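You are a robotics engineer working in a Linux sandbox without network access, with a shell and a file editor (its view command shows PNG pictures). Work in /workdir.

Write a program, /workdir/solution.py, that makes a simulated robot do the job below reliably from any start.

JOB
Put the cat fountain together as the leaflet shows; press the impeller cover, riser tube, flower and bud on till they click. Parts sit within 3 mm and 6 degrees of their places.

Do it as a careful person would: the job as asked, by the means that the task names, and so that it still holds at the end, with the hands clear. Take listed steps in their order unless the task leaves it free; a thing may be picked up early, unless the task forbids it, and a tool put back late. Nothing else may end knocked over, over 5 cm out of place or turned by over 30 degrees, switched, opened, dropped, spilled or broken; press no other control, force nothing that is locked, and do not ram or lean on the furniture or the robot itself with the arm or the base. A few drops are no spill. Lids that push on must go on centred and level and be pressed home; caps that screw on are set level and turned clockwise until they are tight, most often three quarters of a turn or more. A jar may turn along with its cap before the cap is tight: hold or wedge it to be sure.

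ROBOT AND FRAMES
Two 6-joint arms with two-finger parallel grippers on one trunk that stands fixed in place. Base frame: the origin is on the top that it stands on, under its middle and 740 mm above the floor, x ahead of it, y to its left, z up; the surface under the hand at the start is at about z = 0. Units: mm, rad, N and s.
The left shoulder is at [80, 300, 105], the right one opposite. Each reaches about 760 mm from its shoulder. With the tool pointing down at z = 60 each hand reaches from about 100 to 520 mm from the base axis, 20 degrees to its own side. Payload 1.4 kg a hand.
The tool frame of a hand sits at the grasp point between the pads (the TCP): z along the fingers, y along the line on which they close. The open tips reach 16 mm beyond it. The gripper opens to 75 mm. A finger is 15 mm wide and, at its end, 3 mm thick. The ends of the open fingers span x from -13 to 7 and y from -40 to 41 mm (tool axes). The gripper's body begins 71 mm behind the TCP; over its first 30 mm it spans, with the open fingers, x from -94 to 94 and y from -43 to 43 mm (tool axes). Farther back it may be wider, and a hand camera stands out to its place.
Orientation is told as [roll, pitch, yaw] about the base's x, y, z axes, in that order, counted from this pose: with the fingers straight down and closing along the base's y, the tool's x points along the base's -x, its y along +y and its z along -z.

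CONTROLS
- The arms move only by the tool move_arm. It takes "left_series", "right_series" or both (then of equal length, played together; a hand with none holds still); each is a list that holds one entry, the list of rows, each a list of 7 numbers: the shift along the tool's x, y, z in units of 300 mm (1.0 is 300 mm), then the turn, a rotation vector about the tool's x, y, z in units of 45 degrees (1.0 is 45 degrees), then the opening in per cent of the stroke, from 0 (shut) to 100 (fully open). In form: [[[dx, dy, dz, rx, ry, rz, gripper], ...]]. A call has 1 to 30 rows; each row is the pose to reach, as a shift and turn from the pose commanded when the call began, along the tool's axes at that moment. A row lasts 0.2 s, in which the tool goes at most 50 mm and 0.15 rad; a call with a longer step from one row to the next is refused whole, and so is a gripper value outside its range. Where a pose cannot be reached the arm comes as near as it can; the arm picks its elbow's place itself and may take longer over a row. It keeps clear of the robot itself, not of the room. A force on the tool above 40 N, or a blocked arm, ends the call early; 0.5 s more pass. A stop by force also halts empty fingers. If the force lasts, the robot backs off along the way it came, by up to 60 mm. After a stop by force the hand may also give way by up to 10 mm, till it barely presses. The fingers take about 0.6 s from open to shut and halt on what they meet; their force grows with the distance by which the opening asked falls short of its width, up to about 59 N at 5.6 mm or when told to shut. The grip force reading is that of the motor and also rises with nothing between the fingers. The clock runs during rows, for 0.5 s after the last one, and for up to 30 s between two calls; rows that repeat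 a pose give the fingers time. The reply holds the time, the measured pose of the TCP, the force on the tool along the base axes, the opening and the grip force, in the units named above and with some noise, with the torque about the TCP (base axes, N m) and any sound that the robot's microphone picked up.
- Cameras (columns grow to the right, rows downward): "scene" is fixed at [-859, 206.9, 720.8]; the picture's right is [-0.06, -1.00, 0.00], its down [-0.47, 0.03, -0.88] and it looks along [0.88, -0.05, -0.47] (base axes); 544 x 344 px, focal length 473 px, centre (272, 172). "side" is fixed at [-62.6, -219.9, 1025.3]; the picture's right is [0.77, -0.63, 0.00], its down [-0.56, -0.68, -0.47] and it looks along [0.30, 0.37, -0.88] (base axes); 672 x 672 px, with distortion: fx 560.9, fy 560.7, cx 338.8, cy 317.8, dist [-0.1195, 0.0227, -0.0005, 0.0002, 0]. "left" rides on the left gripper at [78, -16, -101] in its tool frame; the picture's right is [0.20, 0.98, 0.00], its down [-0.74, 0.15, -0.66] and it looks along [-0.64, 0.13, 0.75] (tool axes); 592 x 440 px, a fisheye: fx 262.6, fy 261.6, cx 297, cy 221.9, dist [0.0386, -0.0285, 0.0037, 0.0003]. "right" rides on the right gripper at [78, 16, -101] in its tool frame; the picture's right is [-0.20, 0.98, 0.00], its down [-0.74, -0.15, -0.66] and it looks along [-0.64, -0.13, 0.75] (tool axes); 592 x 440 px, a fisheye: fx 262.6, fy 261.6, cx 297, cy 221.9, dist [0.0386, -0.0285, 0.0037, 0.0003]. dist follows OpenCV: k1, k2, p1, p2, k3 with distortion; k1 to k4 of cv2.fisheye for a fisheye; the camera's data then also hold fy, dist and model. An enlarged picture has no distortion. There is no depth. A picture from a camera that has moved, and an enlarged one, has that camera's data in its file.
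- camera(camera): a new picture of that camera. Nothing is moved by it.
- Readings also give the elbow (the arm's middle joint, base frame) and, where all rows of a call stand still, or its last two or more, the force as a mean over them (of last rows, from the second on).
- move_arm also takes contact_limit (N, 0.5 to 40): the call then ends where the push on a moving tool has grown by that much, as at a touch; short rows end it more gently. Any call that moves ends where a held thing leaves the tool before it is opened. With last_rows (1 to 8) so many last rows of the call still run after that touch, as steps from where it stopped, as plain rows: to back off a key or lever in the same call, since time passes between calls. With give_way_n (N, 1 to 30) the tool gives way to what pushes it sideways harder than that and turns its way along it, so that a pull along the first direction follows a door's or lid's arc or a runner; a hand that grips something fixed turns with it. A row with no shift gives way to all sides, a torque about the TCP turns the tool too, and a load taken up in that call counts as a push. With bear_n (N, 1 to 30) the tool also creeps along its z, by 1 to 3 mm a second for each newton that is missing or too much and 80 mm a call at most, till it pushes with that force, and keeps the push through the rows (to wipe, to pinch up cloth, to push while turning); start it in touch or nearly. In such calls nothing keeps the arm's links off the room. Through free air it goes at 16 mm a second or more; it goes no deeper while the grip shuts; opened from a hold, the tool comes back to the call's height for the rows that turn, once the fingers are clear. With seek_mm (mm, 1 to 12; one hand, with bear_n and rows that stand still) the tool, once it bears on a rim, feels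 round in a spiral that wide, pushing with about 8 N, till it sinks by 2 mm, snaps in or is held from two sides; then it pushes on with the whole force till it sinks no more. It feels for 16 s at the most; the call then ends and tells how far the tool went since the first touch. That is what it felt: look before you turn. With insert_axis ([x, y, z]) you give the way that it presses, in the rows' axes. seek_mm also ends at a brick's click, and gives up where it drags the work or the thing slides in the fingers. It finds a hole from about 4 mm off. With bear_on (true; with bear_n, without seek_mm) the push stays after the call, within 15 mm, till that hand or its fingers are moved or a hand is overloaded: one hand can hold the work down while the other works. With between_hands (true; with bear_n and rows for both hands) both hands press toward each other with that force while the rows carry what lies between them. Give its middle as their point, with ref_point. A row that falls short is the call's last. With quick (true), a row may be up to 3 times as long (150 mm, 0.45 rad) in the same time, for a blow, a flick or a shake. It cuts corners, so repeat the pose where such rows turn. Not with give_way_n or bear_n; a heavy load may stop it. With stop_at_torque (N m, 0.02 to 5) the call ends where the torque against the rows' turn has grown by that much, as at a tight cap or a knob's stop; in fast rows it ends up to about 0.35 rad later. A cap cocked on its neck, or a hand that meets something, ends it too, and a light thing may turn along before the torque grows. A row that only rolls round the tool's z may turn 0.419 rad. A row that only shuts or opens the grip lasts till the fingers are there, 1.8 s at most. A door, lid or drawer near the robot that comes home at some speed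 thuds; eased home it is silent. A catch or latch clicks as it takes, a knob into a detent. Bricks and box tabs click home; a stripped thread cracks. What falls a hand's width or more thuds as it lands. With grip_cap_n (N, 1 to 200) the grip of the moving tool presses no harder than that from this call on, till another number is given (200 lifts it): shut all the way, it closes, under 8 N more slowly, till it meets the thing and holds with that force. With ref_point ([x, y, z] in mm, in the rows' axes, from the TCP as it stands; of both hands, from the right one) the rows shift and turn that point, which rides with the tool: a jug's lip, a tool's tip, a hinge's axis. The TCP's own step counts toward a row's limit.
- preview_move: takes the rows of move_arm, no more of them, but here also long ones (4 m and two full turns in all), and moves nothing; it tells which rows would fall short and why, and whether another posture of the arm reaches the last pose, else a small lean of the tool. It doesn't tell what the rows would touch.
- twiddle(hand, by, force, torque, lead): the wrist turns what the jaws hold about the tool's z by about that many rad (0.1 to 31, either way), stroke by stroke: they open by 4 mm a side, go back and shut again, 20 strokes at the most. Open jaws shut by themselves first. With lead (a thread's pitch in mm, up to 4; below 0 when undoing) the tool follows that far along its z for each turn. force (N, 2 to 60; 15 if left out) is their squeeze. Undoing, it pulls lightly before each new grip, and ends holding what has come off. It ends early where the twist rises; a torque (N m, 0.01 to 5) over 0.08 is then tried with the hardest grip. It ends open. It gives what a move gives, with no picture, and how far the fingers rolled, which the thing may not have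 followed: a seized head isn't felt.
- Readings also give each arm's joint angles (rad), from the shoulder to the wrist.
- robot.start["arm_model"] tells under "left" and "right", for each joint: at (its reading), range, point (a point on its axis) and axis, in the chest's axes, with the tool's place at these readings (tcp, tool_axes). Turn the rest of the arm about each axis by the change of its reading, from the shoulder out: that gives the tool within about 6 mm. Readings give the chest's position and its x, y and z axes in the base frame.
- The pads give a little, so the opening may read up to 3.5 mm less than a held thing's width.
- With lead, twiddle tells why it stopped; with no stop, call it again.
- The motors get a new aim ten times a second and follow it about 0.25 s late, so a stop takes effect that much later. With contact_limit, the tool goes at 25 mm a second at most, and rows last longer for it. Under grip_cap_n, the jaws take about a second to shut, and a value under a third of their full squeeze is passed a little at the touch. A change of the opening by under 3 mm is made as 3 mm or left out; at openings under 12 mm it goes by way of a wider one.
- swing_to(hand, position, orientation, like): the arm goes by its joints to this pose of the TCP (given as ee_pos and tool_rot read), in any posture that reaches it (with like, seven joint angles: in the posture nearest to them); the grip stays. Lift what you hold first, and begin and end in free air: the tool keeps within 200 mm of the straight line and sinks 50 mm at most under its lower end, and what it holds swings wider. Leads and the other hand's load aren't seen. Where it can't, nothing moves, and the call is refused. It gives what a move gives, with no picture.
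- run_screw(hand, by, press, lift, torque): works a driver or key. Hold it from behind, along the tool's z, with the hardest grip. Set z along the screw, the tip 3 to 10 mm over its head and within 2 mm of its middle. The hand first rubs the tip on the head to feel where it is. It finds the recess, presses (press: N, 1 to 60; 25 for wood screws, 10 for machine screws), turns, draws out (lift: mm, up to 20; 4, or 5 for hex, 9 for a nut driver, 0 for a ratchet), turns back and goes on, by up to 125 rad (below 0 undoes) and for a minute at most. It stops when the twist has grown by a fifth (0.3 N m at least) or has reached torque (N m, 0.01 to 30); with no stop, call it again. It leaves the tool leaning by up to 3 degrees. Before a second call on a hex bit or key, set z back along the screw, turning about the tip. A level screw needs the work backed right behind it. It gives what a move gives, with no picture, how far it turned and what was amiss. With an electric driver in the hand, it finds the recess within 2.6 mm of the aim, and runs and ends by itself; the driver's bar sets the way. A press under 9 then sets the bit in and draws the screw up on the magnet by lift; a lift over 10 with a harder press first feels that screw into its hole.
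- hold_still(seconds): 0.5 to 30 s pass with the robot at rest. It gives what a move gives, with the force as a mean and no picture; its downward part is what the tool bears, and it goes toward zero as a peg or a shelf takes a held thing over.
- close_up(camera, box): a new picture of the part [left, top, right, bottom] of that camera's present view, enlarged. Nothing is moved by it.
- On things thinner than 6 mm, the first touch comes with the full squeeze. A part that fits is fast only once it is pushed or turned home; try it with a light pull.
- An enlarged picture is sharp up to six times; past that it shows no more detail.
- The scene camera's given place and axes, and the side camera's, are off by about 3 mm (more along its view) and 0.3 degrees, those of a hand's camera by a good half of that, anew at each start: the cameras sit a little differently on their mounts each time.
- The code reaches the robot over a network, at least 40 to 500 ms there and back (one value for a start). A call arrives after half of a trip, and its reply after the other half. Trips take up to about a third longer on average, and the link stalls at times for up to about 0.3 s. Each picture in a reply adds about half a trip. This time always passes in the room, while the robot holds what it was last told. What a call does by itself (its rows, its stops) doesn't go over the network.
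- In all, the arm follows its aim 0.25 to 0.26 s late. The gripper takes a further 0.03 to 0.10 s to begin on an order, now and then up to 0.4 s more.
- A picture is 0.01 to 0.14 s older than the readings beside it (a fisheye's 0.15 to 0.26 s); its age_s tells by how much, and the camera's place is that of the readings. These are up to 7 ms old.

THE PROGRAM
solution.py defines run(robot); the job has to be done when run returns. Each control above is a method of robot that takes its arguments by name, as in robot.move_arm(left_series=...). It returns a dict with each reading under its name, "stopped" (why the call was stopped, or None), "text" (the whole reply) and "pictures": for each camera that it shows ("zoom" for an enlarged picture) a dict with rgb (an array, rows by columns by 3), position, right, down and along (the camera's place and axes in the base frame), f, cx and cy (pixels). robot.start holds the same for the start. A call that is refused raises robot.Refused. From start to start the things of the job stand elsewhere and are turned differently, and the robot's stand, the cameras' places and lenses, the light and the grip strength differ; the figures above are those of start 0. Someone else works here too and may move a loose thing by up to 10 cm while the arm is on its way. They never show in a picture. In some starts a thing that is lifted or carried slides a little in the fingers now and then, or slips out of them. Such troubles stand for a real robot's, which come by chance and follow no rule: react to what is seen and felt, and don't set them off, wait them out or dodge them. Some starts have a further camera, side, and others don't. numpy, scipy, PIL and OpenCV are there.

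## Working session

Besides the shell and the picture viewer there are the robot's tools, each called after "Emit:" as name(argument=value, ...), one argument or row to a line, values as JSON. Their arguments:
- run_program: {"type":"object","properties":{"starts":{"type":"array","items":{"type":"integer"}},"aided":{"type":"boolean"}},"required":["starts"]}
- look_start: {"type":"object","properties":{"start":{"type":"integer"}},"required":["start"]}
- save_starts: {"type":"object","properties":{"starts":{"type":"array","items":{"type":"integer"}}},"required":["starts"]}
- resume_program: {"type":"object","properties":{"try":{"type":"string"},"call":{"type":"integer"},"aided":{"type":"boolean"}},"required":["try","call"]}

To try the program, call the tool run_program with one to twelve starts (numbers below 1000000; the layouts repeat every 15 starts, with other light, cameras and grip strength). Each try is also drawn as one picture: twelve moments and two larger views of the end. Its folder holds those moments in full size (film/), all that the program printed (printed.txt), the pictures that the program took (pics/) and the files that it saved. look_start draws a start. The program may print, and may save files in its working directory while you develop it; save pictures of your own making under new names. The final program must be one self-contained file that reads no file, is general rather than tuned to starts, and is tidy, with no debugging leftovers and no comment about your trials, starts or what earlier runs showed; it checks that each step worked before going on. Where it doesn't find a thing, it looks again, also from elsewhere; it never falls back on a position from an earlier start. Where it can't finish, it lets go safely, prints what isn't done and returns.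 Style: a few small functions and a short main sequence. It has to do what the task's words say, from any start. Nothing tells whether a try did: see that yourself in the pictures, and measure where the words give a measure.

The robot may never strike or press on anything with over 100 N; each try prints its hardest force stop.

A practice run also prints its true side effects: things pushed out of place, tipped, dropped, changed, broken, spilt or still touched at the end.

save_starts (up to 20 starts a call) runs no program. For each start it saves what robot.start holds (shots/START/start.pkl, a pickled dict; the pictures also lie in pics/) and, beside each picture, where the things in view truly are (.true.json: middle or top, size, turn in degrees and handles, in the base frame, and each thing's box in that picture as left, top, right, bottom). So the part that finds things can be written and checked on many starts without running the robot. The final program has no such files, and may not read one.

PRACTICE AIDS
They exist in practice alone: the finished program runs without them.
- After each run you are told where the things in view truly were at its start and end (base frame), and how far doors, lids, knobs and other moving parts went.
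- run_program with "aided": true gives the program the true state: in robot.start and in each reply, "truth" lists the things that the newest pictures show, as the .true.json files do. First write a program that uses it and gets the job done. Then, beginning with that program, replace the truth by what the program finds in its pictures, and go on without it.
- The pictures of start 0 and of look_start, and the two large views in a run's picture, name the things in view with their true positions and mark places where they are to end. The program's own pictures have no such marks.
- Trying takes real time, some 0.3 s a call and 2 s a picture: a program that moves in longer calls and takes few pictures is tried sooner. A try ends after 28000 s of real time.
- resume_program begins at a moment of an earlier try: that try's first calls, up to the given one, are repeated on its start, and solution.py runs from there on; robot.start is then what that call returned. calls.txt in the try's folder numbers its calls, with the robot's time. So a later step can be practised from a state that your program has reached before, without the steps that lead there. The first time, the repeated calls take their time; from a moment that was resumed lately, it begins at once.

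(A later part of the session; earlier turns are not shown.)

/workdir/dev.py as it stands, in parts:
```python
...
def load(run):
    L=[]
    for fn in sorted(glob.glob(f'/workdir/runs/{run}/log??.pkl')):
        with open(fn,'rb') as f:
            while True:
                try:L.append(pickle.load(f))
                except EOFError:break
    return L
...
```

```bash
cd /workdir && cat src/e_plan.py src/g_act.py
```

```text
# ---------------------------------------------------------------- planning

# Where a part is gripped: the spot (x, y, height of the fingertips), the width there, the force, the headings that fit.
# A rough hold serves only to fetch the part from afar.
Hold = collections.namedtuple('Hold', 'spot width force headings rough', defaults=((0,), False))
HOLDS = {
    'pump': [Hold((0, 0, 13), 42, 40, (0, 180)), Hold((9, 0, 13), 42, 40, (180,)), Hold((21, 0, 31.5), 12, 55, range(0, 360, 20), True)],
    'impeller': [Hold((0, 0, 17), 19.5, 25)],
    'cover': [Hold((0, 0, 5), 32, 50)],
    'sleeve': [Hold((-2, 19.5, 15), 8, 12), Hold((-2, -19.5, 15), 8, 12), Hold((0, 0, 5), 47, 6, rough=True)],
    'tube': [Hold((0, 0, 34), 18, 55)],
    'deck': [Hold((0, 0, 9.5), 32, 55, range(0, 180, 15))],
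    'filter': [Hold((0, 0, 6), 49, 25)],
    'dish': [Hold((0, 0, 11.5), 32, 55, range(0, 180, 15))],
    'flower': [Hold((0, 0, 20), 12, 55), Hold((0, 0, 8), 53, 30, rough=True)],
    'bud': [Hold((0, 0, 2.5), 23, 50)],
}
TURNS = {'pump': 1, 'deck': 2, 'dish': 2}       # how many ways round a part fits; the others are round
Grasp = collections.namedtuple('Grasp', 'arm pose width force rough cost')


def grasps(arm, kind):
    """The ways to hold a part that stands upright, with the hand's pose in the part's frame."""
    for spot, width, force, headings, rough in HOLDS[kind]:
        for heading, tilt in itertools.product(headings, (0, 6, 12, 18, 24, 32, 40, 46, 50, 53, -10, -20, -30, -40)):
            t = np.radians(tilt)
            for short in (0, 0.12 * width, 0.24 * width)[:1 + 2 * (tilt >= 50)]:
                G = place(*spot, np.radians(heading)) @ pose((-short, 0, 8 * np.cos(t) + 6 * abs(np.sin(t))), (0, -t, 0))
                yield Grasp(arm, G @ place(z=8), width, force, rough or abs(tilt) > 32, (tilt / 15) ** 2 + 4 * rough + short)


def gap(width):
    return min(width + 18, 75)


def crowding(arm, q, T, balls, things):
    """How near the arm comes to the things and the table with its hand at T; infinite if it touches."""
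    hand, links = np.c_[apply(T, balls[:, :3]), balls[:, 3]], arm.arm_balls(q)
    own, other = np.vstack([hand, links]), arm.other.parked
    room = np.minimum(distance(things, own[:, :3], 70), own[:, 2])
    room = np.minimum(room, (cdist(own[:, :3], other[:, :3]) - other[:, 3] - 15).min(1))
    room[:len(hand)] = np.minimum(room[:len(hand)], cdist(hand[:, :3], links[:3, :3]).min(1) - 45)
    room -= own[:, 3]
    return np.inf if room.min() < 0 else 12 * np.exp(-(room + 14 * (norm(own[:, :3] - T[:3, 3], axis=1) < 45)).min() / 7)


def best_turn(grasp, part, T, lift, things):
    """The best of the hand's poses that hold the part at T, as (cost, pose); it has to be free to rise by lift."""
    arm, best, balls, count = grasp.arm, (np.inf, None), grasp.arm.hand_balls(gap(grasp.width)), TURNS.get(part.kind, 24)
    things = [thing for thing in things if thing is not part] + [part.at(T)]
    for k in range(count):
        hand = T @ place(yaw=2 * np.pi * k / count) @ grasp.pose
        poses, cost = [place(z=z) @ hand for z in (lift, 0)], 0
        for P in poses:
            q = arm.solve(P, 0.045)
            cost += np.inf if q is None else (q[5] / 1.8) ** 4 + q[4] ** 2 + 2 * np.exp(-(LIMITS[1, 3] - q[3]) / 0.06)
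            cost += crowding(arm, q, P, balls, things) if cost < best[0] else np.inf
            if cost >= best[0]:
                break
        else:
            best = cost, hand
    return best


def options(candidates, part, T, lift, things):
    """Those of the numbered grasps that work at T, each with its cost and the hand's pose."""
    found = {k: best_turn(grasp, part, T, lift, things) for k, grasp in candidates.items()}
    return {k: way for k, way in found.items() if way[1] is not None}


def column(arm, T, balls, level):
    """Postures that raise the hand from T till all of it is above the level, leaning outward where it has to."""
    path = []
    for _ in range(60):
        if (apply(T, balls[:, :3])[:, 2] - balls[:, 3]).min() > level:
            break
        q = arm.solve(place(z=15) @ T)
        if q is None:
            T = pose(T[:3, 3], 0.04 * unit(np.cross((T - arm.foot)[:3, 3], UP))) @ pose(-T[:3, 3]) @ T
        else:
            T, path = place(z=15) @ T, path + [q]
    return path


def route(arm, goal, things):
    """Postures that lead up, over everything and down to the goal."""
    balls, rng = arm.hand_balls(max(arm.grip, arm.opening)), np.random.default_rng(0)
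    if arm.load:
        points = apply(arm.held, arm.load.outline[0][::1 + len(arm.load.outline[0]) // 150])
        balls, things = np.vstack([balls, np.c_[points, 0 * points[:, 0]]]), [thing for thing in things if thing is not arm.load]

    def crowd(q):
        return crowding(arm, q, arm.hand(arm.links(q)), balls, things)

    def climb(T):
        path = column(arm, T, balls, max(apply(p.pose, p.height * UP)[2] for p in things if p.kind in SHAPES) + 25)
        return [q for k, q in itertools.takewhile(lambda step: step[0] < 2 or crowd(step[1]) < np.inf, enumerate(path))]

    if arm.solve(goal, 0) is None:
        raise Trouble('the %s arm does not reach' % arm.name)
    up, down = [arm.q] + climb(arm.hand()), climb(goal)[::-1] + [arm.solve(goal, 0)]
    a, b = up[-1], down[0]
    ends = [(q, min(crowd(q), 12)) for q in (a, b)]
    for attempt in range(400):
        pull, scatter = rng.random() * min(attempt / 8, 1) * np.array([0, 1, 1, 1, 1, 0]), min(attempt / 200, 0.5)
        stops = [a, *(q + pull * (PARK - q) + scatter * rng.normal(size=6) for q in (0.85 * a + 0.15 * b, 0.15 * a + 0.85 * b)), b]
        stops[1:3] = np.clip(stops[1:3], LIMITS[0] + 0.03, LIMITS[1] - 0.03)
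        path = [q for u, v in zip(stops, stops[1:]) for q in between(u, v, 0.6)]
        if all(crowd(q) <= max(0.5 + attempt / 100, *(1.2 * c for end, c in ends if norm(q - end) < 0.25), 0) for q in path[:-1]):
            return up[1:] + path + down[1:]
    raise Trouble('the %s arm finds no free way' % arm.name)


def free_spots(part, things, near):
    """Poses on the table with room for the part, the roomy ones near the given point first."""
    points = grid(np.arange(120, 560, 25), np.arange(-500, 501, 25), [8])
    size = norm(part.outline[0][:, :2], axis=1).max()
    room = distance([thing for thing in things if thing is not part], points, size + 50) - size
    order = np.argsort(norm(points - near, axis=1) - 6 * room)
    taken = []
    for point in points[order][room[order] > 15]:
        if all(norm(point - other) > 45 for other in taken):
            taken.append(point)
            yield from (place(*point[:2], 0, yaw_of(part.pose) + turn) for turn in (0, 1, -1, 2, -2)[:5 if part.kind in TURNS else 1])


def plan(arms, part, seat, lift, things):
    """The next carry on the part's way to its seat: the grasp, the hand's pose, and a stop on the table if one is needed."""
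    every = dict(enumerate(grasp for arm in arms for grasp in grasps(arm, part.kind)))
    last = options({k: g for k, g in every.items() if not g.rough}, part, seat, lift, things)
    first = options(every, part, part.pose, 30, things)
    if not first or not last:
        raise Trouble('no hand reaches the %s' % (part.kind if last else 'place of the ' + part.kind))

    def cheapest(a, b, weight):
        return min([(a[k][0] + b[k][0] + weight * every[k].cost, k) for k in a if k in b], default=(np.inf, None))

    (cost, choice), stop = cheapest(first, last, 3), None
    least = DETOUR + min(way[0] + every[k].cost for k, way in first.items()) + min(way[0] + 3 * every[k].cost for k, way in last.items())
    for count, spot in enumerate(free_spots(part, things, 0.7 * seat[:3, 3] + 0.3 * part.pose[:3, 3])):
        if cost < least + 1 + count / 3:
            break
        useful = [sorted(ways, key=lambda k: ways[k][0] + weight * every[k].cost)[:10] for ways, weight in ((first, 1), (last, 3))]
        there = options({k: every[k] for k in useful[0] + useful[1]}, part, spot, 30, things)
        (to, k), (on, _) = cheapest(first, there, 1), cheapest(there, last, 3)
        if DETOUR + to + on < cost:
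            cost, choice, stop = DETOUR + to + on, k, spot
    if choice is None:
        raise Trouble('there is no way to bring the %s to its place' % part.kind)
    return every[choice], first[choice][1], stop


DETOUR = 8
PARK = np.array([0.6, -0.4, 0.15, -0.15, 0, 0])
SURVEY = [(0, -0.1, -0.2, -0.15, 0, 0), (0.6, -0.47, 0.28, -0.31, 0.1, -1.1), (0.16, -0.33, -0.27, -0.12, 0.17, -1.9),
          (-0.76, -0.2, 0.25, -0.2, 0.67, -1.9), (-0.6, -0.2, 0, -0.15, -0.3, -0.3), (-0.34, -0.26, 0.07, -0.23, 0.26, 1.2),
          (0.6, -0.3, 0.2, -0.2, -0.6, 1.85), (-0.55, 0.5, -1.08, -0.12, 0.21, 1.9), (-0.83, -0.06, 0, -0.3, -0.27, 1.85),
          (-0.89, -0.03, 0.06, -0.28, 0.37, 1.6)]
Step = collections.namedtuple('Step', 'kind host seat depth clicks')
STEPS = [Step('pump', 'basin', (-21, 0, 8), 8, False), Step('impeller', 'pump', (-15, 0, 18.5), 16.5, False),
         Step('cover', 'pump', (-15, 0, 30), 16, True), Step('sleeve', 'cover', (0, 0, 0), 21, False),
         Step('tube', 'pump', (21, 0, 30), 14.5, True), Step('deck', 'tube', (0, 0, 28), 66, False),
         Step('filter', 'deck', (-54, 0, 4), 5, False), Step('filter', 'deck', (54, 0, 4), 5, False),
         Step('dish', 'tube', (0, 0, 52), 36, False), Step('flower', 'tube', (0, 0, 80), 14, True),
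         Step('bud', 'flower', (0, 0, 19), 10, True)]
TRUNK = disc(50, 0, 70) + disc(34, 70, 600)
FOOT = slab(76, 204, 0, 0, 22) + disc(55, 22, 150)
LEAFLET = [row for z in range(0, 265, 30) for row in slab(430, 203 - z * 0.7, 0, z, z + 30)]


# ---------------------------------------------------------------- the work

SPIN = {'impeller': 25, 'cover': 25, 'flower': 20}     # degrees by which the pattern on a round part may be off


class Job:
    """The two arms and what they know of the things on the table."""

    def __init__(self, robot):
        self.arms = [Arm(robot, name) for name in ('left', 'right')]
        self.things = [Part('trunk', place(), TRUNK)] + [Part('foot', arm.foot, FOOT) for arm in self.arms]
        self.seated = []
        for arm, arm.other in (self.arms, self.arms[::-1]):
            arm.swing(arm.q + [0, -0.15, -0.05, 0, 0, 0])
            self.park(arm, [PARK * arm.mirror])

    def park(self, arm, path=None):
        if abs(arm.q - PARK * arm.mirror).max() > 0.05:
            arm.follow(path or route(arm, arm.hand(arm.links(PARK * arm.mirror)), self.things))
        balls = arm.hand_balls(75)
        arm.parked = np.vstack([np.c_[apply(arm.hand(), balls[:, :3]), balls[:, 3]], arm.arm_balls(arm.q)])

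    def survey(self):
        views = []
        for arm in self.arms:
            for q in SURVEY:
                arm.follow([q * arm.mirror])
                views.append(arm.look())
            self.park(arm, [PARK * arm.mirror])
        return views

    def travel(self, arm, goal):
        self.park(arm.other)
        arm.follow(route(arm, goal, self.things))

    def locate(self, arm, part, views, spread):
        views.append(arm.look(part.middle(), part.radius + 3 * spread))
        return fit(part, views, self.things, (spread, spread, min(spread, 2), 0.4, 0.4, SPIN.get(part.kind, 1.5)))

    def pick(self, part, grasp, hand):
        arm, views = grasp.arm, []
        hand = inv(stance(part)) @ hand
        rise = max(part.height + 30 - grasp.pose[2, 3], 35)
        arm.grip = gap(grasp.width)
        self.travel(arm, place(z=rise) @ stance(part) @ hand)
        self.locate(arm, part, views, 4)
        arm.follow(arm.line(place(z=2) @ stance(part) @ hand, 6))
        self.locate(arm, part, [], 1.5)
        arm.nudge(stance(part) @ hand, -8 * UP, 0.8)
        arm.rest()
        arm.fingers(0, grip_cap_n=grasp.force)
        note('gripped', arm.opening, twist(inv(stance(part) @ hand) @ arm.hand())[:3])
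        arm.load, arm.held = part, gripped(inv(arm.hand()) @ part.pose, grasp)
        arm.follow(arm.line(place(z=30) @ arm.hand(), 6))
        self.check_load(arm)

    def check_load(self, arm):
        part, before = arm.load, arm.held
        view = arm.look(part.middle(), part.radius + 6)
        part.pose = arm.hand() @ arm.held
        fit(part, [view], [], (1.5, 1, 1.5, 0.5, 2, 1 if part.kind in TURNS else 5), arm.hand() @ place(z=-8))
        arm.held = inv(arm.hand()) @ part.pose
        note('held', twist(arm.held @ inv(before)) * [1, 1, 1, 57, 57, 57])

    def release(self, arm, grasp):
        arm.rest()
        part, arm.load = arm.load, None
        arm.fingers(gap(grasp.width))
        arm.follow(column(arm, arm.hand(), arm.hand_balls(arm.grip), part.pose[2, 3] + part.height + 15) or [arm.q])

    def sink(self, arm, goal, force):
        """Lowers the hand till the load meets something. Returns how far above the goal that is."""
        for _ in range(30):
            before = (arm.hand() - goal)[2, 3]
            text = arm.follow(arm.line(place(z=max(before - 6, -5)) @ goal, 1.6), force)
            height = (arm.hand() - goal)[2, 3]
            note('  sink', (arm.hand() - goal)[:3, 3], np.array(arm.reply[arm.name + '_ft_force']), sounds(text))
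            if before - height < 0.8:
                break
        return height

    def set_down(self, grasp, spot):
        arm, part = grasp.arm, grasp.arm.load
        hand = best_turn(grasp, part, spot, 30, self.things)[1]
        hand = place(*spot[:3, 3], yaw_of(hand @ arm.held)) @ inv(arm.held)
        self.travel(arm, place(z=30) @ hand)
        arm.follow(arm.line(place(z=4) @ hand, 6))
        self.sink(arm, hand, 0.5)
        self.release(arm, grasp)
        part.pose = place(*part.pose[:2, 3], 0, yaw_of(part.pose))

    def lookout(self, arm, goal, host):
        """A pose near the goal from which the load does not hide its host."""
        balls, others = arm.hand_balls(arm.opening), [thing for thing in self.things if thing is not arm.load]
        mouth = apply(host.pose, host.height * UP) + 12 * unit(grid((-1, 0, 1), (-1, 0, 1), [0])) + UP
        for shift in sorted(grid(*[np.arange(-150, 151, 15)] * 2, (14, 30)), key=norm) if host.kind == 'tube' else ():
            T = pose(shift) @ goal
            q, load = arm.solve(T), arm.load.at(T @ arm.held)
            if (q is not None and apply(inv(T), mouth)[:, 0].max() < 0 and in_sight([load], mouth, (T @ arm.mount)[:3, 3]).all()
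                    and distance(others, apply(load.pose, load.outline[0])).min() > 10 and crowding(arm, q, T, balls, others) < 4):
                return T
        return next(place(z=z) @ goal for z in (40, 25, 12) if z == 12 or arm.solve(place(z=z) @ goal) is not None)

    def insert(self, grasp, step, host):
        arm, part = grasp.arm, grasp.arm.load
        hand = best_turn(grasp, part, host.pose @ pose(step.seat), step.depth + 8, self.things)[1]
        seat = inv(host.pose) @ hand @ inv(grasp.pose)
        if part.kind not in TURNS:
            seat = place(*step.seat, yaw_of(inv(host.pose) @ hand @ arm.held))

        def above(height):
            return host.pose @ place(z=height) @ seat @ inv(arm.held)

        self.travel(arm, self.lookout(arm, above(step.depth), host))
        self.check_load(arm)
        self.locate(arm, host, [], 4)
        arm.follow(arm.line(above(step.depth + 10), 12))
        arm.follow(arm.line(above(step.depth + 4), 2))
        if host.kind != 'tube':
            self.locate(arm, host, [], 0.7)
        tip, bias = arm.held[:3, 3], np.zeros(3)
        for dx, dy in [(0, 0), (0, 0), (0.9, 0), (-0.9, 0), (0, 0.9), (0, -0.9), (1.8, 0), (-1.8, 0)]:
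            aside = pose(bias + apply(place(yaw=yaw_of(above(0))), np.array([dx, dy, 0])))
            arm.nudge(aside @ above(step.depth), tip, 0.3, 0.006 if part.kind in TURNS else 0.1, 3.5)
            dip = ((arm.hand() - above(step.depth))[2, 3] + 2.5) / -arm.levers(part.pose[:3, 3])[2, 1]
            base = arm.q + arm.lead.mean(0)
            arm.send([base + np.eye(6)[1] * (FRICTION[1] + dip * share) for share in np.linspace(0, 1, 6)])
            note('  dip', dx, dy, (arm.hand() - above(step.depth))[:3, 3])
            height = self.sink(arm, aside @ above(0), 2)
            if height < step.depth - min(4.5, step.depth / 2):
                break
            ray = part.pose[:3, 3] - (arm.hand() @ arm.mount)[:3, 3]
            bias = ray / ray[2] * (height - step.depth)
            self.check_load(arm)
            arm.follow(arm.line(above(step.depth + 4), 2))
        else:
            raise Trouble('missed')
        for force in (12, 20, 26, 32) if step.clicks else ():
            text = arm.follow(arm.line(place(z=-2) @ above(0), 1.5), force)
            note('  press', force, twist(inv(above(0)) @ arm.hand()) * [1, 1, 1, 57, 57, 57], np.array(arm.reply[arm.name + '_ft_force']), sounds(text))
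            if 'heard' in text:
                break
        self.check_load(arm)
        self.release(arm, grasp)
        part.pose = host.pose @ (pose(step.seat) if part.kind in ('tube', 'deck') else seat)
        self.locate(arm, part, [], 2)

    def fit_part(self, step):
        part = next(thing for thing in self.things if thing.kind == step.kind and thing not in self.seated)
        host = next(thing for thing in self.things if thing.kind == step.host)
        while True:
            grasp, hand, stop = plan(self.arms, part, host.pose @ pose(step.seat), step.depth + 8, self.things)
            note('==', part.kind, grasp.arm.name, lean_of(grasp.pose), stop is not None and stop[:2, 3])
            self.pick(part, grasp, hand)
            if stop is None:
                break
            self.set_down(grasp, stop)
        self.insert(grasp, step, host)
        self.seated.append(part)


def stance(part):
    """The part's pose without its lean, and without its turn if it is round."""
    return place(*part.pose[:3, 3], yaw_of(part.pose) if part.kind in TURNS else 0)


def gripped(held, grasp):
    """Where a part comes to lie in the hand as the fingers centre it."""
    held = pose(turn=(np.arcsin(held[1, 2]), 0, 0)) @ held
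    held[1, 3] = inv(grasp.pose)[1, 3]
    return held


def sounds(text):
    return [line for line in text.split('\n') if not line.startswith(('left', 'right', 'chest', 'time'))]


def note(*words):
    pass
```

```bash
cd /workdir && cat sol_dev.py harness.py dev.py ed.py lg.sh
```

```text
import sys
sys.path.insert(0,'/workdir')
from fountain import *
import harness as H
def run(robot):
    robot,job=H.begin(robot,open('/workdir/ck.txt').read().strip())
    if not job:
        job=Job(robot);calibrate(job.arms,job.survey());robot.close_up(camera='scene',box=[0,0,543,343]);job.things+=H.truth_parts(robot)
    for step in STEPS[len(job.seated):]:
        H.save(job)
        try:job.fit_part(step)
        except Trouble as e:print(e);break
        t=H.tr(step.kind,job.seated[-1].middle())
        if t['tilt']>3:break
"""dev harness: logging, checkpoints, overlays"""
import sys,os,pickle,time,traceback,cv2,numpy as np,dev,fountain as F
S={}
def note(*w): print(S['r'].n,*[round(float(x),2) if isinstance(x,(float,np.floating)) else x for x in w])
def tr(kind,near):
    ts=[t for n,ts in S['r'].truth.items() for t in ts if dev.NAMES.get(n)==kind]
    return min(ts,key=lambda t:np.linalg.norm(near-t['centre'])) if ts else None
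def patch():
    F.note=note;fit=F.fit
    def fit2(part,views,parts,spread,*a,**k):
        if len(views)>6:return fit(part,views,parts,spread,*a,**k)
        b=part.pose;q=fit(part,views,parts,spread,*a,**k);t=tr(part.kind,part.middle())
        note('  fit',part.kind,q,'moved',F.twist(F.inv(b)@part.pose)*[1,1,1,57,57,57],*(('err',part.middle()-t['centre'],'true',t['centre'],t['tilt']) if t else ()))
        v=views[-1];pickle.dump(dict(n=S['r'].n,kind=part.kind,q=q,pose=part.pose,before=b,spread=spread,cam=v.pose,clear=np.packbits(v.clear),lens=dev.pack({'pictures':{0:v.lens}}),truth=t,held=v.arm.load is part,hand=v.arm.hand(),others=[(p.kind,p.pose) for p in parts if p is not part and p.kind in F.SHAPES]),open('fits.pkl','ab'))
        cv2.imwrite('f%03d_%s.jpg'%(S['r'].n,part.kind),dev.overlay(views[-1],[part]+[p for p in parts if p is not part],only=[part],gamma=.7));return q
    F.fit=fit2
class P(pickle.Pickler):
    def persistent_id(s,o): return 'r' if o is S['r'] else None
class U(pickle.Unpickler):
    def persistent_load(s,i): return S['r']
def save(job):
    with open('ck%03d.pkl'%S['r'].n,'wb') as f:P(f).dump((job,S['r'].n,S['r'].truth,dev.pack(S['r'].start)))
def begin(robot,ck=None):
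    sys.stdout=open('out.txt','w',buffering=1);np.set_printoptions(precision=1);S['r']=r=dev.Logged(robot);patch()
    if robot.start['time_s']>0:
        job,r.n,r.truth,st=U(open(ck,'rb')).load();r.start=dev.unpack(st);return r,job
    return r,None
def truth_parts(r):
    return [F.Part(dev.NAMES[n],dev.tpose(t),F.LEAFLET if n=='leaflet' else None) for n,ts in r.truth.items() for t in ts]
"""Development helpers: logging proxy and replay."""
import os,pickle,cv2,time,numpy as np,glob
np.set_printoptions(precision=2,suppress=True,linewidth=170)
cv2.setNumThreads(1)
def pack(r):
    r=dict(r);r['pictures']={k:{**p,'rgb':cv2.imencode('.jpg',np.ascontiguousarray(p['rgb'][...,::-1]),[cv2.IMWRITE_JPEG_QUALITY,96,cv2.IMWRITE_JPEG_SAMPLING_FACTOR,cv2.IMWRITE_JPEG_SAMPLING_FACTOR_444])[1]} for k,p in (r.get('pictures') or {}).items()};return r
def unpack(r):
    r=dict(r);r['pictures']={k:{**p,'rgb':cv2.imdecode(p['rgb'],1)[...,::-1].copy()} for k,p in r['pictures'].items()};return r
class Logged:
    def __init__(s,robot):
        s.robot=robot;s.start=robot.start;s.Refused=robot.Refused;s.n=0;s.truth={};s.keep('start',{},robot.start)
    def keep(s,name,kw,r):
        with open('log%02d.pkl'%(s.n//200),'ab') as f: pickle.dump((name,kw,pack(r) if isinstance(r,dict) else r),f)
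        if isinstance(r,dict) and r.get('truth') and r.get('pictures'):
            for n in {t['name'] for t in r['truth']}:
                new=[t for t in r['truth'] if t['name']==n];old=s.truth.get(n,[])
                s.truth[n]=new+sorted(old,key=lambda o:np.linalg.norm(np.subtract(o['centre'],new[0]['centre'])))[len(new):]
    def __getattr__(s,name):
        def call(**kw):
            s.n+=1
            try: r=getattr(s.robot,name)(**kw)
            except s.Refused as e: s.keep(name,kw,str(e));raise
            s.keep(name,kw,r);return r
        return call
def load(run):
    L=[]
    for fn in sorted(glob.glob(f'/workdir/runs/{run}/log??.pkl')):
        with open(fn,'rb') as f:
            while True:
                try:L.append(pickle.load(f))
                except EOFError:break
    return L
class End(BaseException):pass
class Replay:
    class Refused(Exception):pass
    def __init__(s,run): s.L=load(run);s.start=unpack(s.L[0][2]);s.n=0
    def __getattr__(s,name):
        def call(**kw):
            s.n+=1
            if s.n>=len(s.L) or s.L[s.n][0]!=name: raise End(f'{s.n} {name}')
            if isinstance(s.L[s.n][2],str): raise s.Refused(s.L[s.n][2])
            return unpack(s.L[s.n][2])
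        return call
NAMES={'fountain basin':'basin','fountain pump':'pump','pump impeller':'impeller','impeller cover':'cover','sponge sleeve':'sleeve','riser tube':'tube','filter deck':'deck','carbon filter':'filter','drinking dish':'dish','flower spout':'flower','flower bud':'bud','drying stand':'stand','leaflet':'leaflet'}
def truths(L):
    out=[]
    for _,_,r in L:
        for t in (r.get('truth') or []) if isinstance(r,dict) and r.get('pictures') else []:
            n=NAMES.get(t['name'],t['name']);out=[o for o in out if o[0]!=n or n=='filter' and np.linalg.norm(np.subtract(o[1]['centre'],t['centre']))>30]+[(n,t)]
    return out
def rebuild(run,upto=None):
    """arms and all views of a logged run, without running the program"""
    import fountain as F
    R=Replay(run);A={n:F.Arm(R,n) for n in('left','right')};V=[]
    for k,(n,kw,r) in enumerate(R.L[:upto]):
        if k==0 or isinstance(r,str):continue
        if n=='swing_to': a=A[kw['hand']];a.aim=F.angles(F.inv(a.foot)@F.pose(kw['position'],F.Rotation.from_euler('xyz',kw['orientation']).as_rotvec()));a.read(r)
        elif n=='move_arm':
            a=A['left' if 'left_series' in kw else 'right'];v=np.array(kw[a.name+'_series'][0][-1][:6])*[-300,300,-300,-np.pi/4,np.pi/4,-np.pi/4];a.aim=F.angles(F.chain(a.aim)[0]@F.pose(v[:3],v[3:]));a.read(r)
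            if r['stopped'] or not np.isfinite(a.aim).all():a.aim=a.q
        elif n in('camera','close_up') and kw['camera'] in A:
            V.append(F.View(A[kw['camera']],list(unpack(r)['pictures'].values())[0]));V[-1].n=k;V[-1].truth=r.get('truth')
    return R,list(A.values()),V
def tpose(t,z=None):
    import fountain as F
    return F.place(*t['centre'][:2],t['centre'][2]-t['size'][2]/2 if z is None else z,np.radians(t['yaw']))
def overlay(v,parts,scale=1,only=None,gamma=1):
    import fountain as F
    im=cv2.resize((255*(v.rgb[...,::-1]/255.)**gamma).astype(np.uint8),None,fx=scale,fy=scale,interpolation=cv2.INTER_CUBIC if scale>=1 else cv2.INTER_AREA)
    for p in only or parts:
        for u in (v.project(F.apply(p.pose,F.edges_in(v,p,parts)[0]))+.5)*scale-.5: cv2.circle(im,tuple(np.int32(u*16)),14,(0,0,255),-1,cv2.LINE_AA,4)
    return im
def sub(f,*pairs):
    s=open(f).read()
    for a,b in zip(pairs[::2],pairs[1::2]):
        assert a in s,a;s=s.replace(a,b)
    open(f,'w').write(s)
def block(f,start,end,new):
    s=open(f).read();i=s.index(start);j=s.index(end,i+1) if end else len(s);open(f,'w').write(s[:i]+new+s[j:])
#!/bin/bash
sed 's/  */ /g; s/\.0\([],]\)/\1/g; s/\[ /[/g; s/,//g; s/\. / /g; s/ \[\]//' runs/$1/out.txt | cut -c1-170
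```

View /workdir/start0/pics/000_side.png

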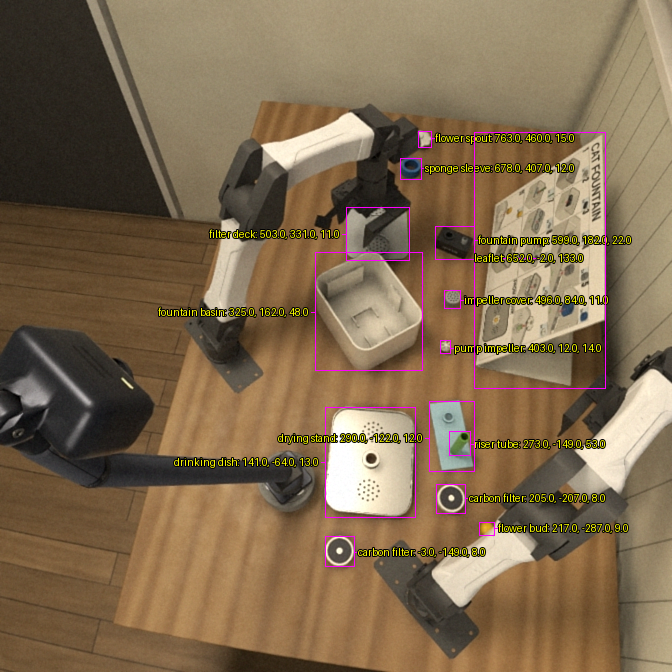

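View /workdir/v/lay.png

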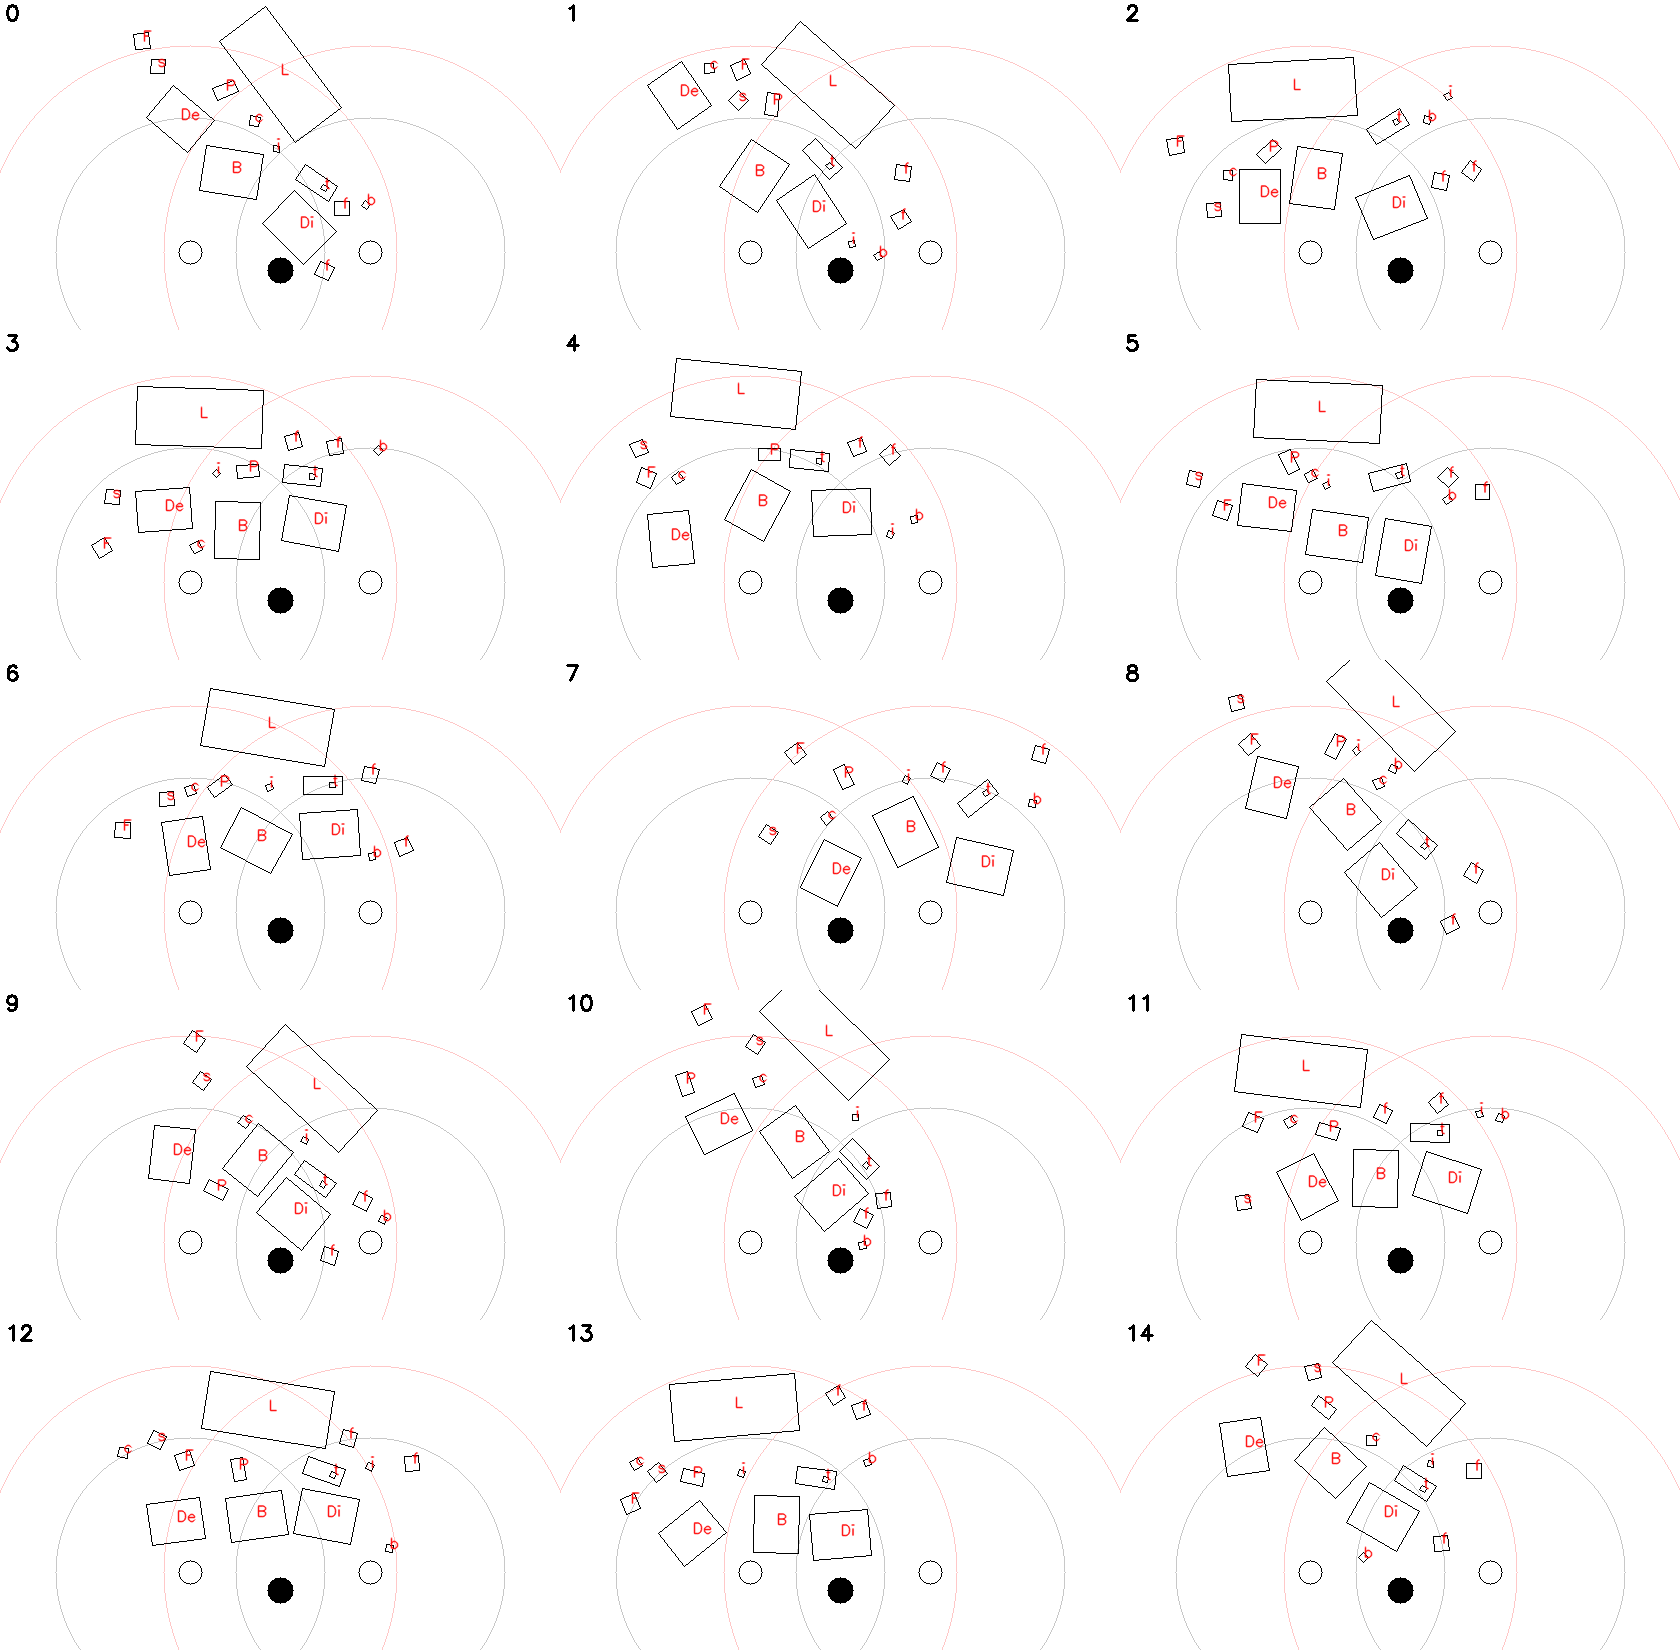

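```bash
cd /workdir && cat rf.py dims.py tp.py lay.py tt.py tj.py solution.py; ls runs | tail -20; python - <<'E'
import json
for t in json.load(open('shots/0/pics/000_side.true.json')) if 0 else []: print(t)
import glob
print(glob.glob('shots/0/*')+glob.glob('shots/0/*/*'))
E
```

```text
import sys,glob,pickle,dev,dims,m
from fountain import *
def fits(pat):
    for fn in sorted(glob.glob(f'runs/{pat}/fits.pkl')):
        with open(fn,'rb') as f:
            while True:
                try:d=pickle.load(f);d['run']=fn.split('/')[1];yield d
                except EOFError:break
PC={k:Part(k,np.eye(4)) for k in SHAPES}
def item(d):
    v=View.__new__(View);v.lens=dev.unpack(d['lens'])['pictures'][0];v.rgb=v.lens['rgb'];v.pose=d['cam'];v.lines=None;v.clear=np.unpackbits(d['clear']).reshape(800,800)
    return [v,d['pose'],[PC[k].at(T) for k,T in d['others']]]
def go(kind,expr,vals,pat,fixed=(),n=14,show=None,qmin=.4):
    D=[d for d in fits(pat) if d['kind']==kind and d['q']>qmin];D=D[::max(1,len(D)//n)];I=[item(d) for d in D]
    p=dims.refine(kind,expr,vals,I,fixed,its=4)
    return [dims.crop(i[0],p.at(i[1]),i[2],640) for i in I[::max(1,len(I)//3)][:3]]
# refines the dimensions of a shape on a set of views: numbers written as v.name(start) are free
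from fountain import *
import fountain as F,dev
from scipy.spatial import cKDTree
def refine(kind,expr,vals,items,fixed=(),its=5,rot=.7):
    """items: list of [view, pose, others]"""
    names=[k for k in vals if k not in fixed];v0=dict(vals);mk=lambda d:Part(kind,np.eye(4),eval(expr,vars(F),d))
    P0=[i[1] for i in items]
    for it in range(its):
        p=mk(vals);D=[]
        for k in names:
            o=mk({**vals,k:vals[k]+1e-4}).outline[0];d,i=cKDTree(o).query(p.outline[0]);D.append((o[i]-p.outline[0])*1e4*(d<1e-3)[:,None])
        D=np.array(D);tree=cKDTree(p.outline[0]);n=len(names);J=[];T=[];reach=[2,1.2,.8,.8,.8][min(it,4)]
        for m,(v,P,oth) in enumerate(items):
            p.pose=P;t=trace(v,p,[p]+oth,reach);i=tree.query(edges_in(v,p,[p]+oth)[0])[1];j=np.zeros((len(i),n+6*len(items)));j[:,:n]=(D[:,i]*t[0][:,:3]).sum(2).T;j[:,n+6*m:n+6*m+6]=t[0];J.append(j);T.append(t)
        J=np.vstack(J);o,w,px=[np.concatenate([t[k] for t in T]) for k in(1,2,3)];x=np.zeros(J.shape[1]);pr=np.r_[np.ones(n),np.ravel([1/np.array([.5,.5,.3,.002,.002,.01] if i[0].lens.get('model')=='fisheye' else [3,3,3,rot/57,rot/57,.03])**2 for i in items])]
        for b in(4,4,4,3,3,3,2,2,2,2):
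            wd=np.hypot(reach/12,.6*px);s=w/(1+((o-(J@x)[:,None])/(b*wd[:,None]))**2)**2;W=s.max(1)/wd**2/4;C=inv(J.T*W@J+np.diag(pr));x=C@(J.T@(W*o[np.arange(len(o)),s.argmax(1)])-pr*np.r_[np.zeros(n),np.ravel([twist(inv(a)@i[1]) for a,i in zip(P0,items)])])
        for k,d in zip(names,x):vals[k]+=d
        for m,i in enumerate(items):i[1]=i[1]@pose(*x[n+6*m:n+6*m+6].reshape(2,3))
    print(kind,len(items),'q%.2f'%s.max(1).mean(),' '.join('%s=%.2f(%.2f)'%(k,vals[k],C[i,i]**.5) for i,k in enumerate(names)));return mk(vals)
def crop(v,p,oth,S=330):
    u=v.project(apply(p.pose,edges_in(v,p,[p])[0]));c=(u.min(0)+u.max(0))/2;s=S/(np.ptp(u,axis=0).max()*1.12)
    return cv2.getRectSubPix(dev.overlay(v,[p]+oth,s,[p],.6 if p.kind=='pump' else 1),(S,S),tuple(c*s))
SV='around(2,disc(h,z,z,x=cx)+around(6,disc(h,z,z,x=h1),cx)+around(12,disc(h,z,z,x=h2),cx))'
M=dict(
basin=('slab(190,150,r,0,96,w)+slab(190-2*w,150-2*w,r-w,0,f)+around(2,slab(d,la,0,f,lz,x=95-w-d/2)+slab(lb,d,0,f,lz,y=75-w-d/2))+around(2,slab(t,2*fy+t,0,f,fz,x=fx)+slab(fl,t,0,f,fz,x=fx-fl/2,y=fy)+slab(fl,t,0,f,fz,x=fx-fl/2,y=-fy),c)',dict(r=28,w=3.7,f=5,d=6,la=80,lb=40,lz=72,t=3,fx=40,fy=24,fz=15,fl=26,c=-20)),
pump=('slab(74,42,r,0,z)+disc(ro,z,zc,ri,x=-a)+disc(o,z,zo,x=b)+disc(o2,zt,zt,x=b)',dict(r=5,z=30,ro=11.7,ri=7.3,zc=35,a=16,b=20,o=6,zo=42,o2=4.5,zt=44)),
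impeller=('disc(m,0,z1)+disc(10,z1,z2)+disc(h,z2,z3)+around(3,slab(l,w,0,z2,z3))',dict(m=6,z1=16,z2=18,z3=28,h=2.7,l=19.6,w=1.5)),
cover=('disc(16,0,z1)+disc(r,z1,z)+around(6,disc(h,z,z,x=a))+around(12,disc(h,z,z,x=b))',dict(z1=19,z=21,r=15.5,h=1.5,a=5,b=10.5)),
sleeve=('disc(23.5,0,z,r)',dict(z=24,r=16.7)),tube=('disc(R,0,94,r)',dict(R=9,r=6.5)),
deck=('slab(179,139,r,0,z)+disc(co,z,zc,ci)+around(2,disc(ro,z,zr,ri,x=cx))+'+SV,dict(r=24,z=4,co=16,ci=9.7,zc=22,ro=27.7,ri=25.5,zr=9,cx=54,h=2,h1=9,h2=18)),
filter=('disc(24.5,0,z)+disc(a,za,za)+disc(b,zb,zb)',dict(z=16,a=21.5,za=16.1,b=5.3,zb=16.2)),
dish=('slab(194,154,r,z0,zr,w)+slab(194-2*w,154-2*w,r-w,z0,z)+disc(co,z,25,ci)+'+SV,dict(r=30,z0=6,zr=16,w=2,z=9,co=16,ci=9.7,cx=54,h=2,h1=9,h2=18)),
flower=('disc(13,0,z0)+disc(16,z0,z)+around(8,disc(r,z0,z,x=27-r),phase=.5)+disc(p,z,zp)+disc(p2,29,29)',dict(z0=17,z=20,r=9.5,p=6,zp=27.5,p2=4.5)),
bud=('disc(11.5,0,z,dome=d)',dict(z=18,d=6)),
stand=('slab(130,60,0,0,z)+disc(ro,z,zr,ri,x=-c)',dict(z=6,ro=9.5,ri=7,zr=15,c=32)))
import sys,time,pickle,dev,lay
from fountain import *
class R:pass
for s in map(int,sys.argv[1:]):
    r=R();r.start=pickle.load(open(f'shots/{s}/start.pkl','rb'));arms=[Arm(r,n) for n in('left','right')]
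    for a,b in(arms,arms[::-1]):
        a.other=b;a.q=a.aim=PARK*a.mirror;B=a.hand_balls(75);a.parked=np.vstack([np.c_[apply(a.hand(),B[:,:3]),B[:,3]],a.arm_balls(a.q)])
    P=[Part(dev.NAMES[t['name']],dev.tpose(t),LEAFLET if t['name']=='leaflet' else None) for t in lay.layout(s)]+[Part('trunk',place(),TRUNK)]+[Part('foot',a.foot,FOOT) for a in arms]
    done=[];out=[];t0=time.time()
    for st in STEPS:
        p=next((p for p in P if p.kind==st.kind and p not in done),None)
        if p is None: out.append(st.kind+' unseen');continue
        done.append(p);seat=next(h for h in P if h.kind==st.host).pose@pose(st.seat);o=st.kind[:4]+':'
        try:
            for _ in range(3):
                g,H,stop=plan(arms,p,seat,st.depth+8,P);a=g.arm;o+='%s%d'%(a.name[0].upper(),g.tilt)+('*' if g.cost>(g.tilt/15)**2+1.5 else '')
                a.grip=a.opening=gap(g.width);a.q=a.aim=route(a,place(z=30)@H,P)[-1];a.load=p;a.held=inv(H)@p.pose;a.grip=a.opening=g.width
                T,l=(seat,st.depth+8) if stop is None else (stop,30)
                c,H=best_turn(g,p,T,l,P);a.q=a.aim=route(a,place(z=l)@H,P)[-1];a.load=None;p.pose=T
                if stop is None:break
                o+='>'
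        except Trouble as e: o+='!!'+str(e)
        for a in arms:a.load=None
        p.pose=seat;out.append(o)
    print(s,' '.join(out),'%.0fs'%(time.time()-t0),flush=True)
import json,glob,numpy as np,cv2
from m import montage
def layout(s):
    D={}
    for f in glob.glob(f'shots/{s}/**/*.true.json',recursive=True):
        j=json.load(open(f));j=j if isinstance(j,list) else j.get('things',j)
        for t in j: D[(t['name'],tuple(t['centre']))]=t
    return list(D.values())
if __name__=='__main__':
    ims=[]
    for s in range(15):
        im=np.full((330,560,3),255,np.uint8);k=.3
        P=lambda x,y:(int(280-y*k),int(270-x*k))
        for y in(300,-300):
            cv2.circle(im,P(60,y),int(450*k),(200,200,200));cv2.circle(im,P(60,y),int(690*k),(200,200,255));cv2.circle(im,P(60,y),12,0)
        cv2.circle(im,P(0,0),13,0,-1)
        for t in layout(s):
            c=t['centre'];sz=t['size'];b=cv2.boxPoints(((c[0],c[1]),(sz[0],sz[1]),t['yaw']))
            cv2.polylines(im,[np.array([P(*p) for p in b])],True,(0,0,0));n=t['name']
            n={'fountain basin':'B','fountain pump':'P','pump impeller':'i','impeller cover':'c','sponge sleeve':'s','riser tube':'t','filter deck':'De','carbon filter':'f','drinking dish':'Di','flower spout':'F','flower bud':'b','drying stand':'','leaflet':'L'}.get(n,n)
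            cv2.putText(im,n,P(c[0],c[1]),0,.5,(0,0,255),1,cv2.LINE_AA)
        cv2.putText(im,str(s),(5,20),0,.7,0,2);ims.append(im)
    montage(ims,'v/lay.png',3)
# truth changes over a run
import sys,dev,numpy as np
last={}
for k,(n,kw,r) in enumerate(dev.load(sys.argv[1])):
    if isinstance(r,str):print(k,n,'REFUSED',r);continue
    x=[l for l in r.get('text','').split('\n') if l and not l.startswith(('left_','right_','chest','time','left joints','right joints'))]
    if n in('move_arm','swing_to') and(x or r['stopped']):print(k,x,r['stopped'])
    for t in r.get('truth') or []:
        m=dev.NAMES[t['name']]
        if m not in sys.argv[2:]:continue
        s=(t['centre'],t['tilt'])
        if last.get(m,(0,0))[0]!=s:print(k,n,m,s,'(last seen',last.get(m,(0,0))[1],')')
        if r.get('pictures') or last[m][0]!=s:last[m]=s,k
import sys,dev,numpy as np,fountain as F
def series(run):
    R=dev.Replay(run);st=R.start
    if not st['pictures'].get('left'):
        import pickle;st['pictures']=pickle.load(open('shots/0/start.pkl','rb'))['pictures']
    A={n:F.Arm(R,n) for n in('left','right')}
    for k,(n,kw,r) in enumerate(R.L):
        if k==0 or isinstance(r,str):continue
        tau=None;rows=0
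        if n=='swing_to': a=A[kw['hand']];q0=a.q;a.aim=F.angles(F.inv(a.foot)@F.pose(kw['position'],F.Rotation.from_euler('xyz',kw['orientation']).as_rotvec()));a.read(r)
        elif n=='move_arm':
            a=A['left' if 'left_series' in kw else 'right'];q0=a.q;rows=len(kw[a.name+'_series'][0]);v=np.array(kw[a.name+'_series'][0][-1][:6])*[-300,300,-300,-np.pi/4,np.pi/4,-np.pi/4];a.aim=F.angles(F.chain(a.aim)[0]@F.pose(v[:3],v[3:]));a.read(r)
        elif n in('camera','close_up') and kw['camera'] in A:
            a=A[kw['camera']];q0=a.q;p=list(r['pictures'].values())[0];a.q=F.angles(F.inv(a.foot)@F.camera_pose(p)@F.inv(a.told_mount))
            if not abs(a.q-q0).max()<.1:a.q=q0
        else: continue
        if a.name+'_torque' in r:
            T,P,X=F.chain(a.q);f=np.array(r.get(a.name+'_mean force',r[a.name+'_ft_force']));tau=-(np.cross(X,T[:3,3]-P[:-1])@f/1000+X@r[a.name+'_torque'])
        yield k,n,a,rows,a.q-q0,a.aim-a.q,tau,r
if __name__=='__main__':
    np.set_printoptions(precision=1)
    for k,n,a,rows,dq,e,tau,r in series(sys.argv[1]):
        if int(sys.argv[2])<=k<=int(sys.argv[3]):print(k,n[:5],rows,'dq',dq*1e3,*(('aim-q',(e*1e3).round(),'tau/K',(tau/[80,80,80,10,10,10]*1e3).round()) if tau is not None else ()))
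import sys
sys.path.insert(0,'/workdir')
from fountain import *
import harness as H
def run(robot):
    robot,job=H.begin(robot)
    a=Arm(robot,'left');a.swing(a.q+[0,-.15,-.05,0,0,0]);q=np.array([0.3,.1,-.1,-.3,0,0]);a.send([q]*4);a.rest()
    for amp in(14,18,22,26,32,40):
        for s in(1,-1):
            o=[]
            for k in range(5):
                e=np.array([0,1,0,1,1,1]);q0=a.q;c=np.where(e,a.q,a.aim);a.send([c+e*s*amp/1000,c]);o.append((a.q-q0)[e>0]*1e3)
            print(s*amp,*np.array(o).T.round().astype(int))
011_start37
011_start38
011_start39
011_start40
011_start43
011_start44
012_start41
013_start42
014_start35
014_start41
015_start35
016_start35
017_start35
017_start36
017_start41
018_start35
018_start36
018_start41
018_start42
019_start36
['shots/0/start.pkl', 'shots/0/pics', 'shots/0/pics/000_scene.png', 'shots/0/pics/000_left.json', 'shots/0/pics/000_left.png', 'shots/0/pics/000_side.true.json', 'shots/0/pics/000_scene.json', 'shots/0/pics/000_scene.true.json', 'shots/0/pics/000_right.true.json', 'shots/0/pics/000_right.png', 'shots/0/pics/000_left.true.json', 'shots/0/pics/000_side.json', 'shots/0/pics/000_right.json', 'shots/0/pics/000_side.png']
```

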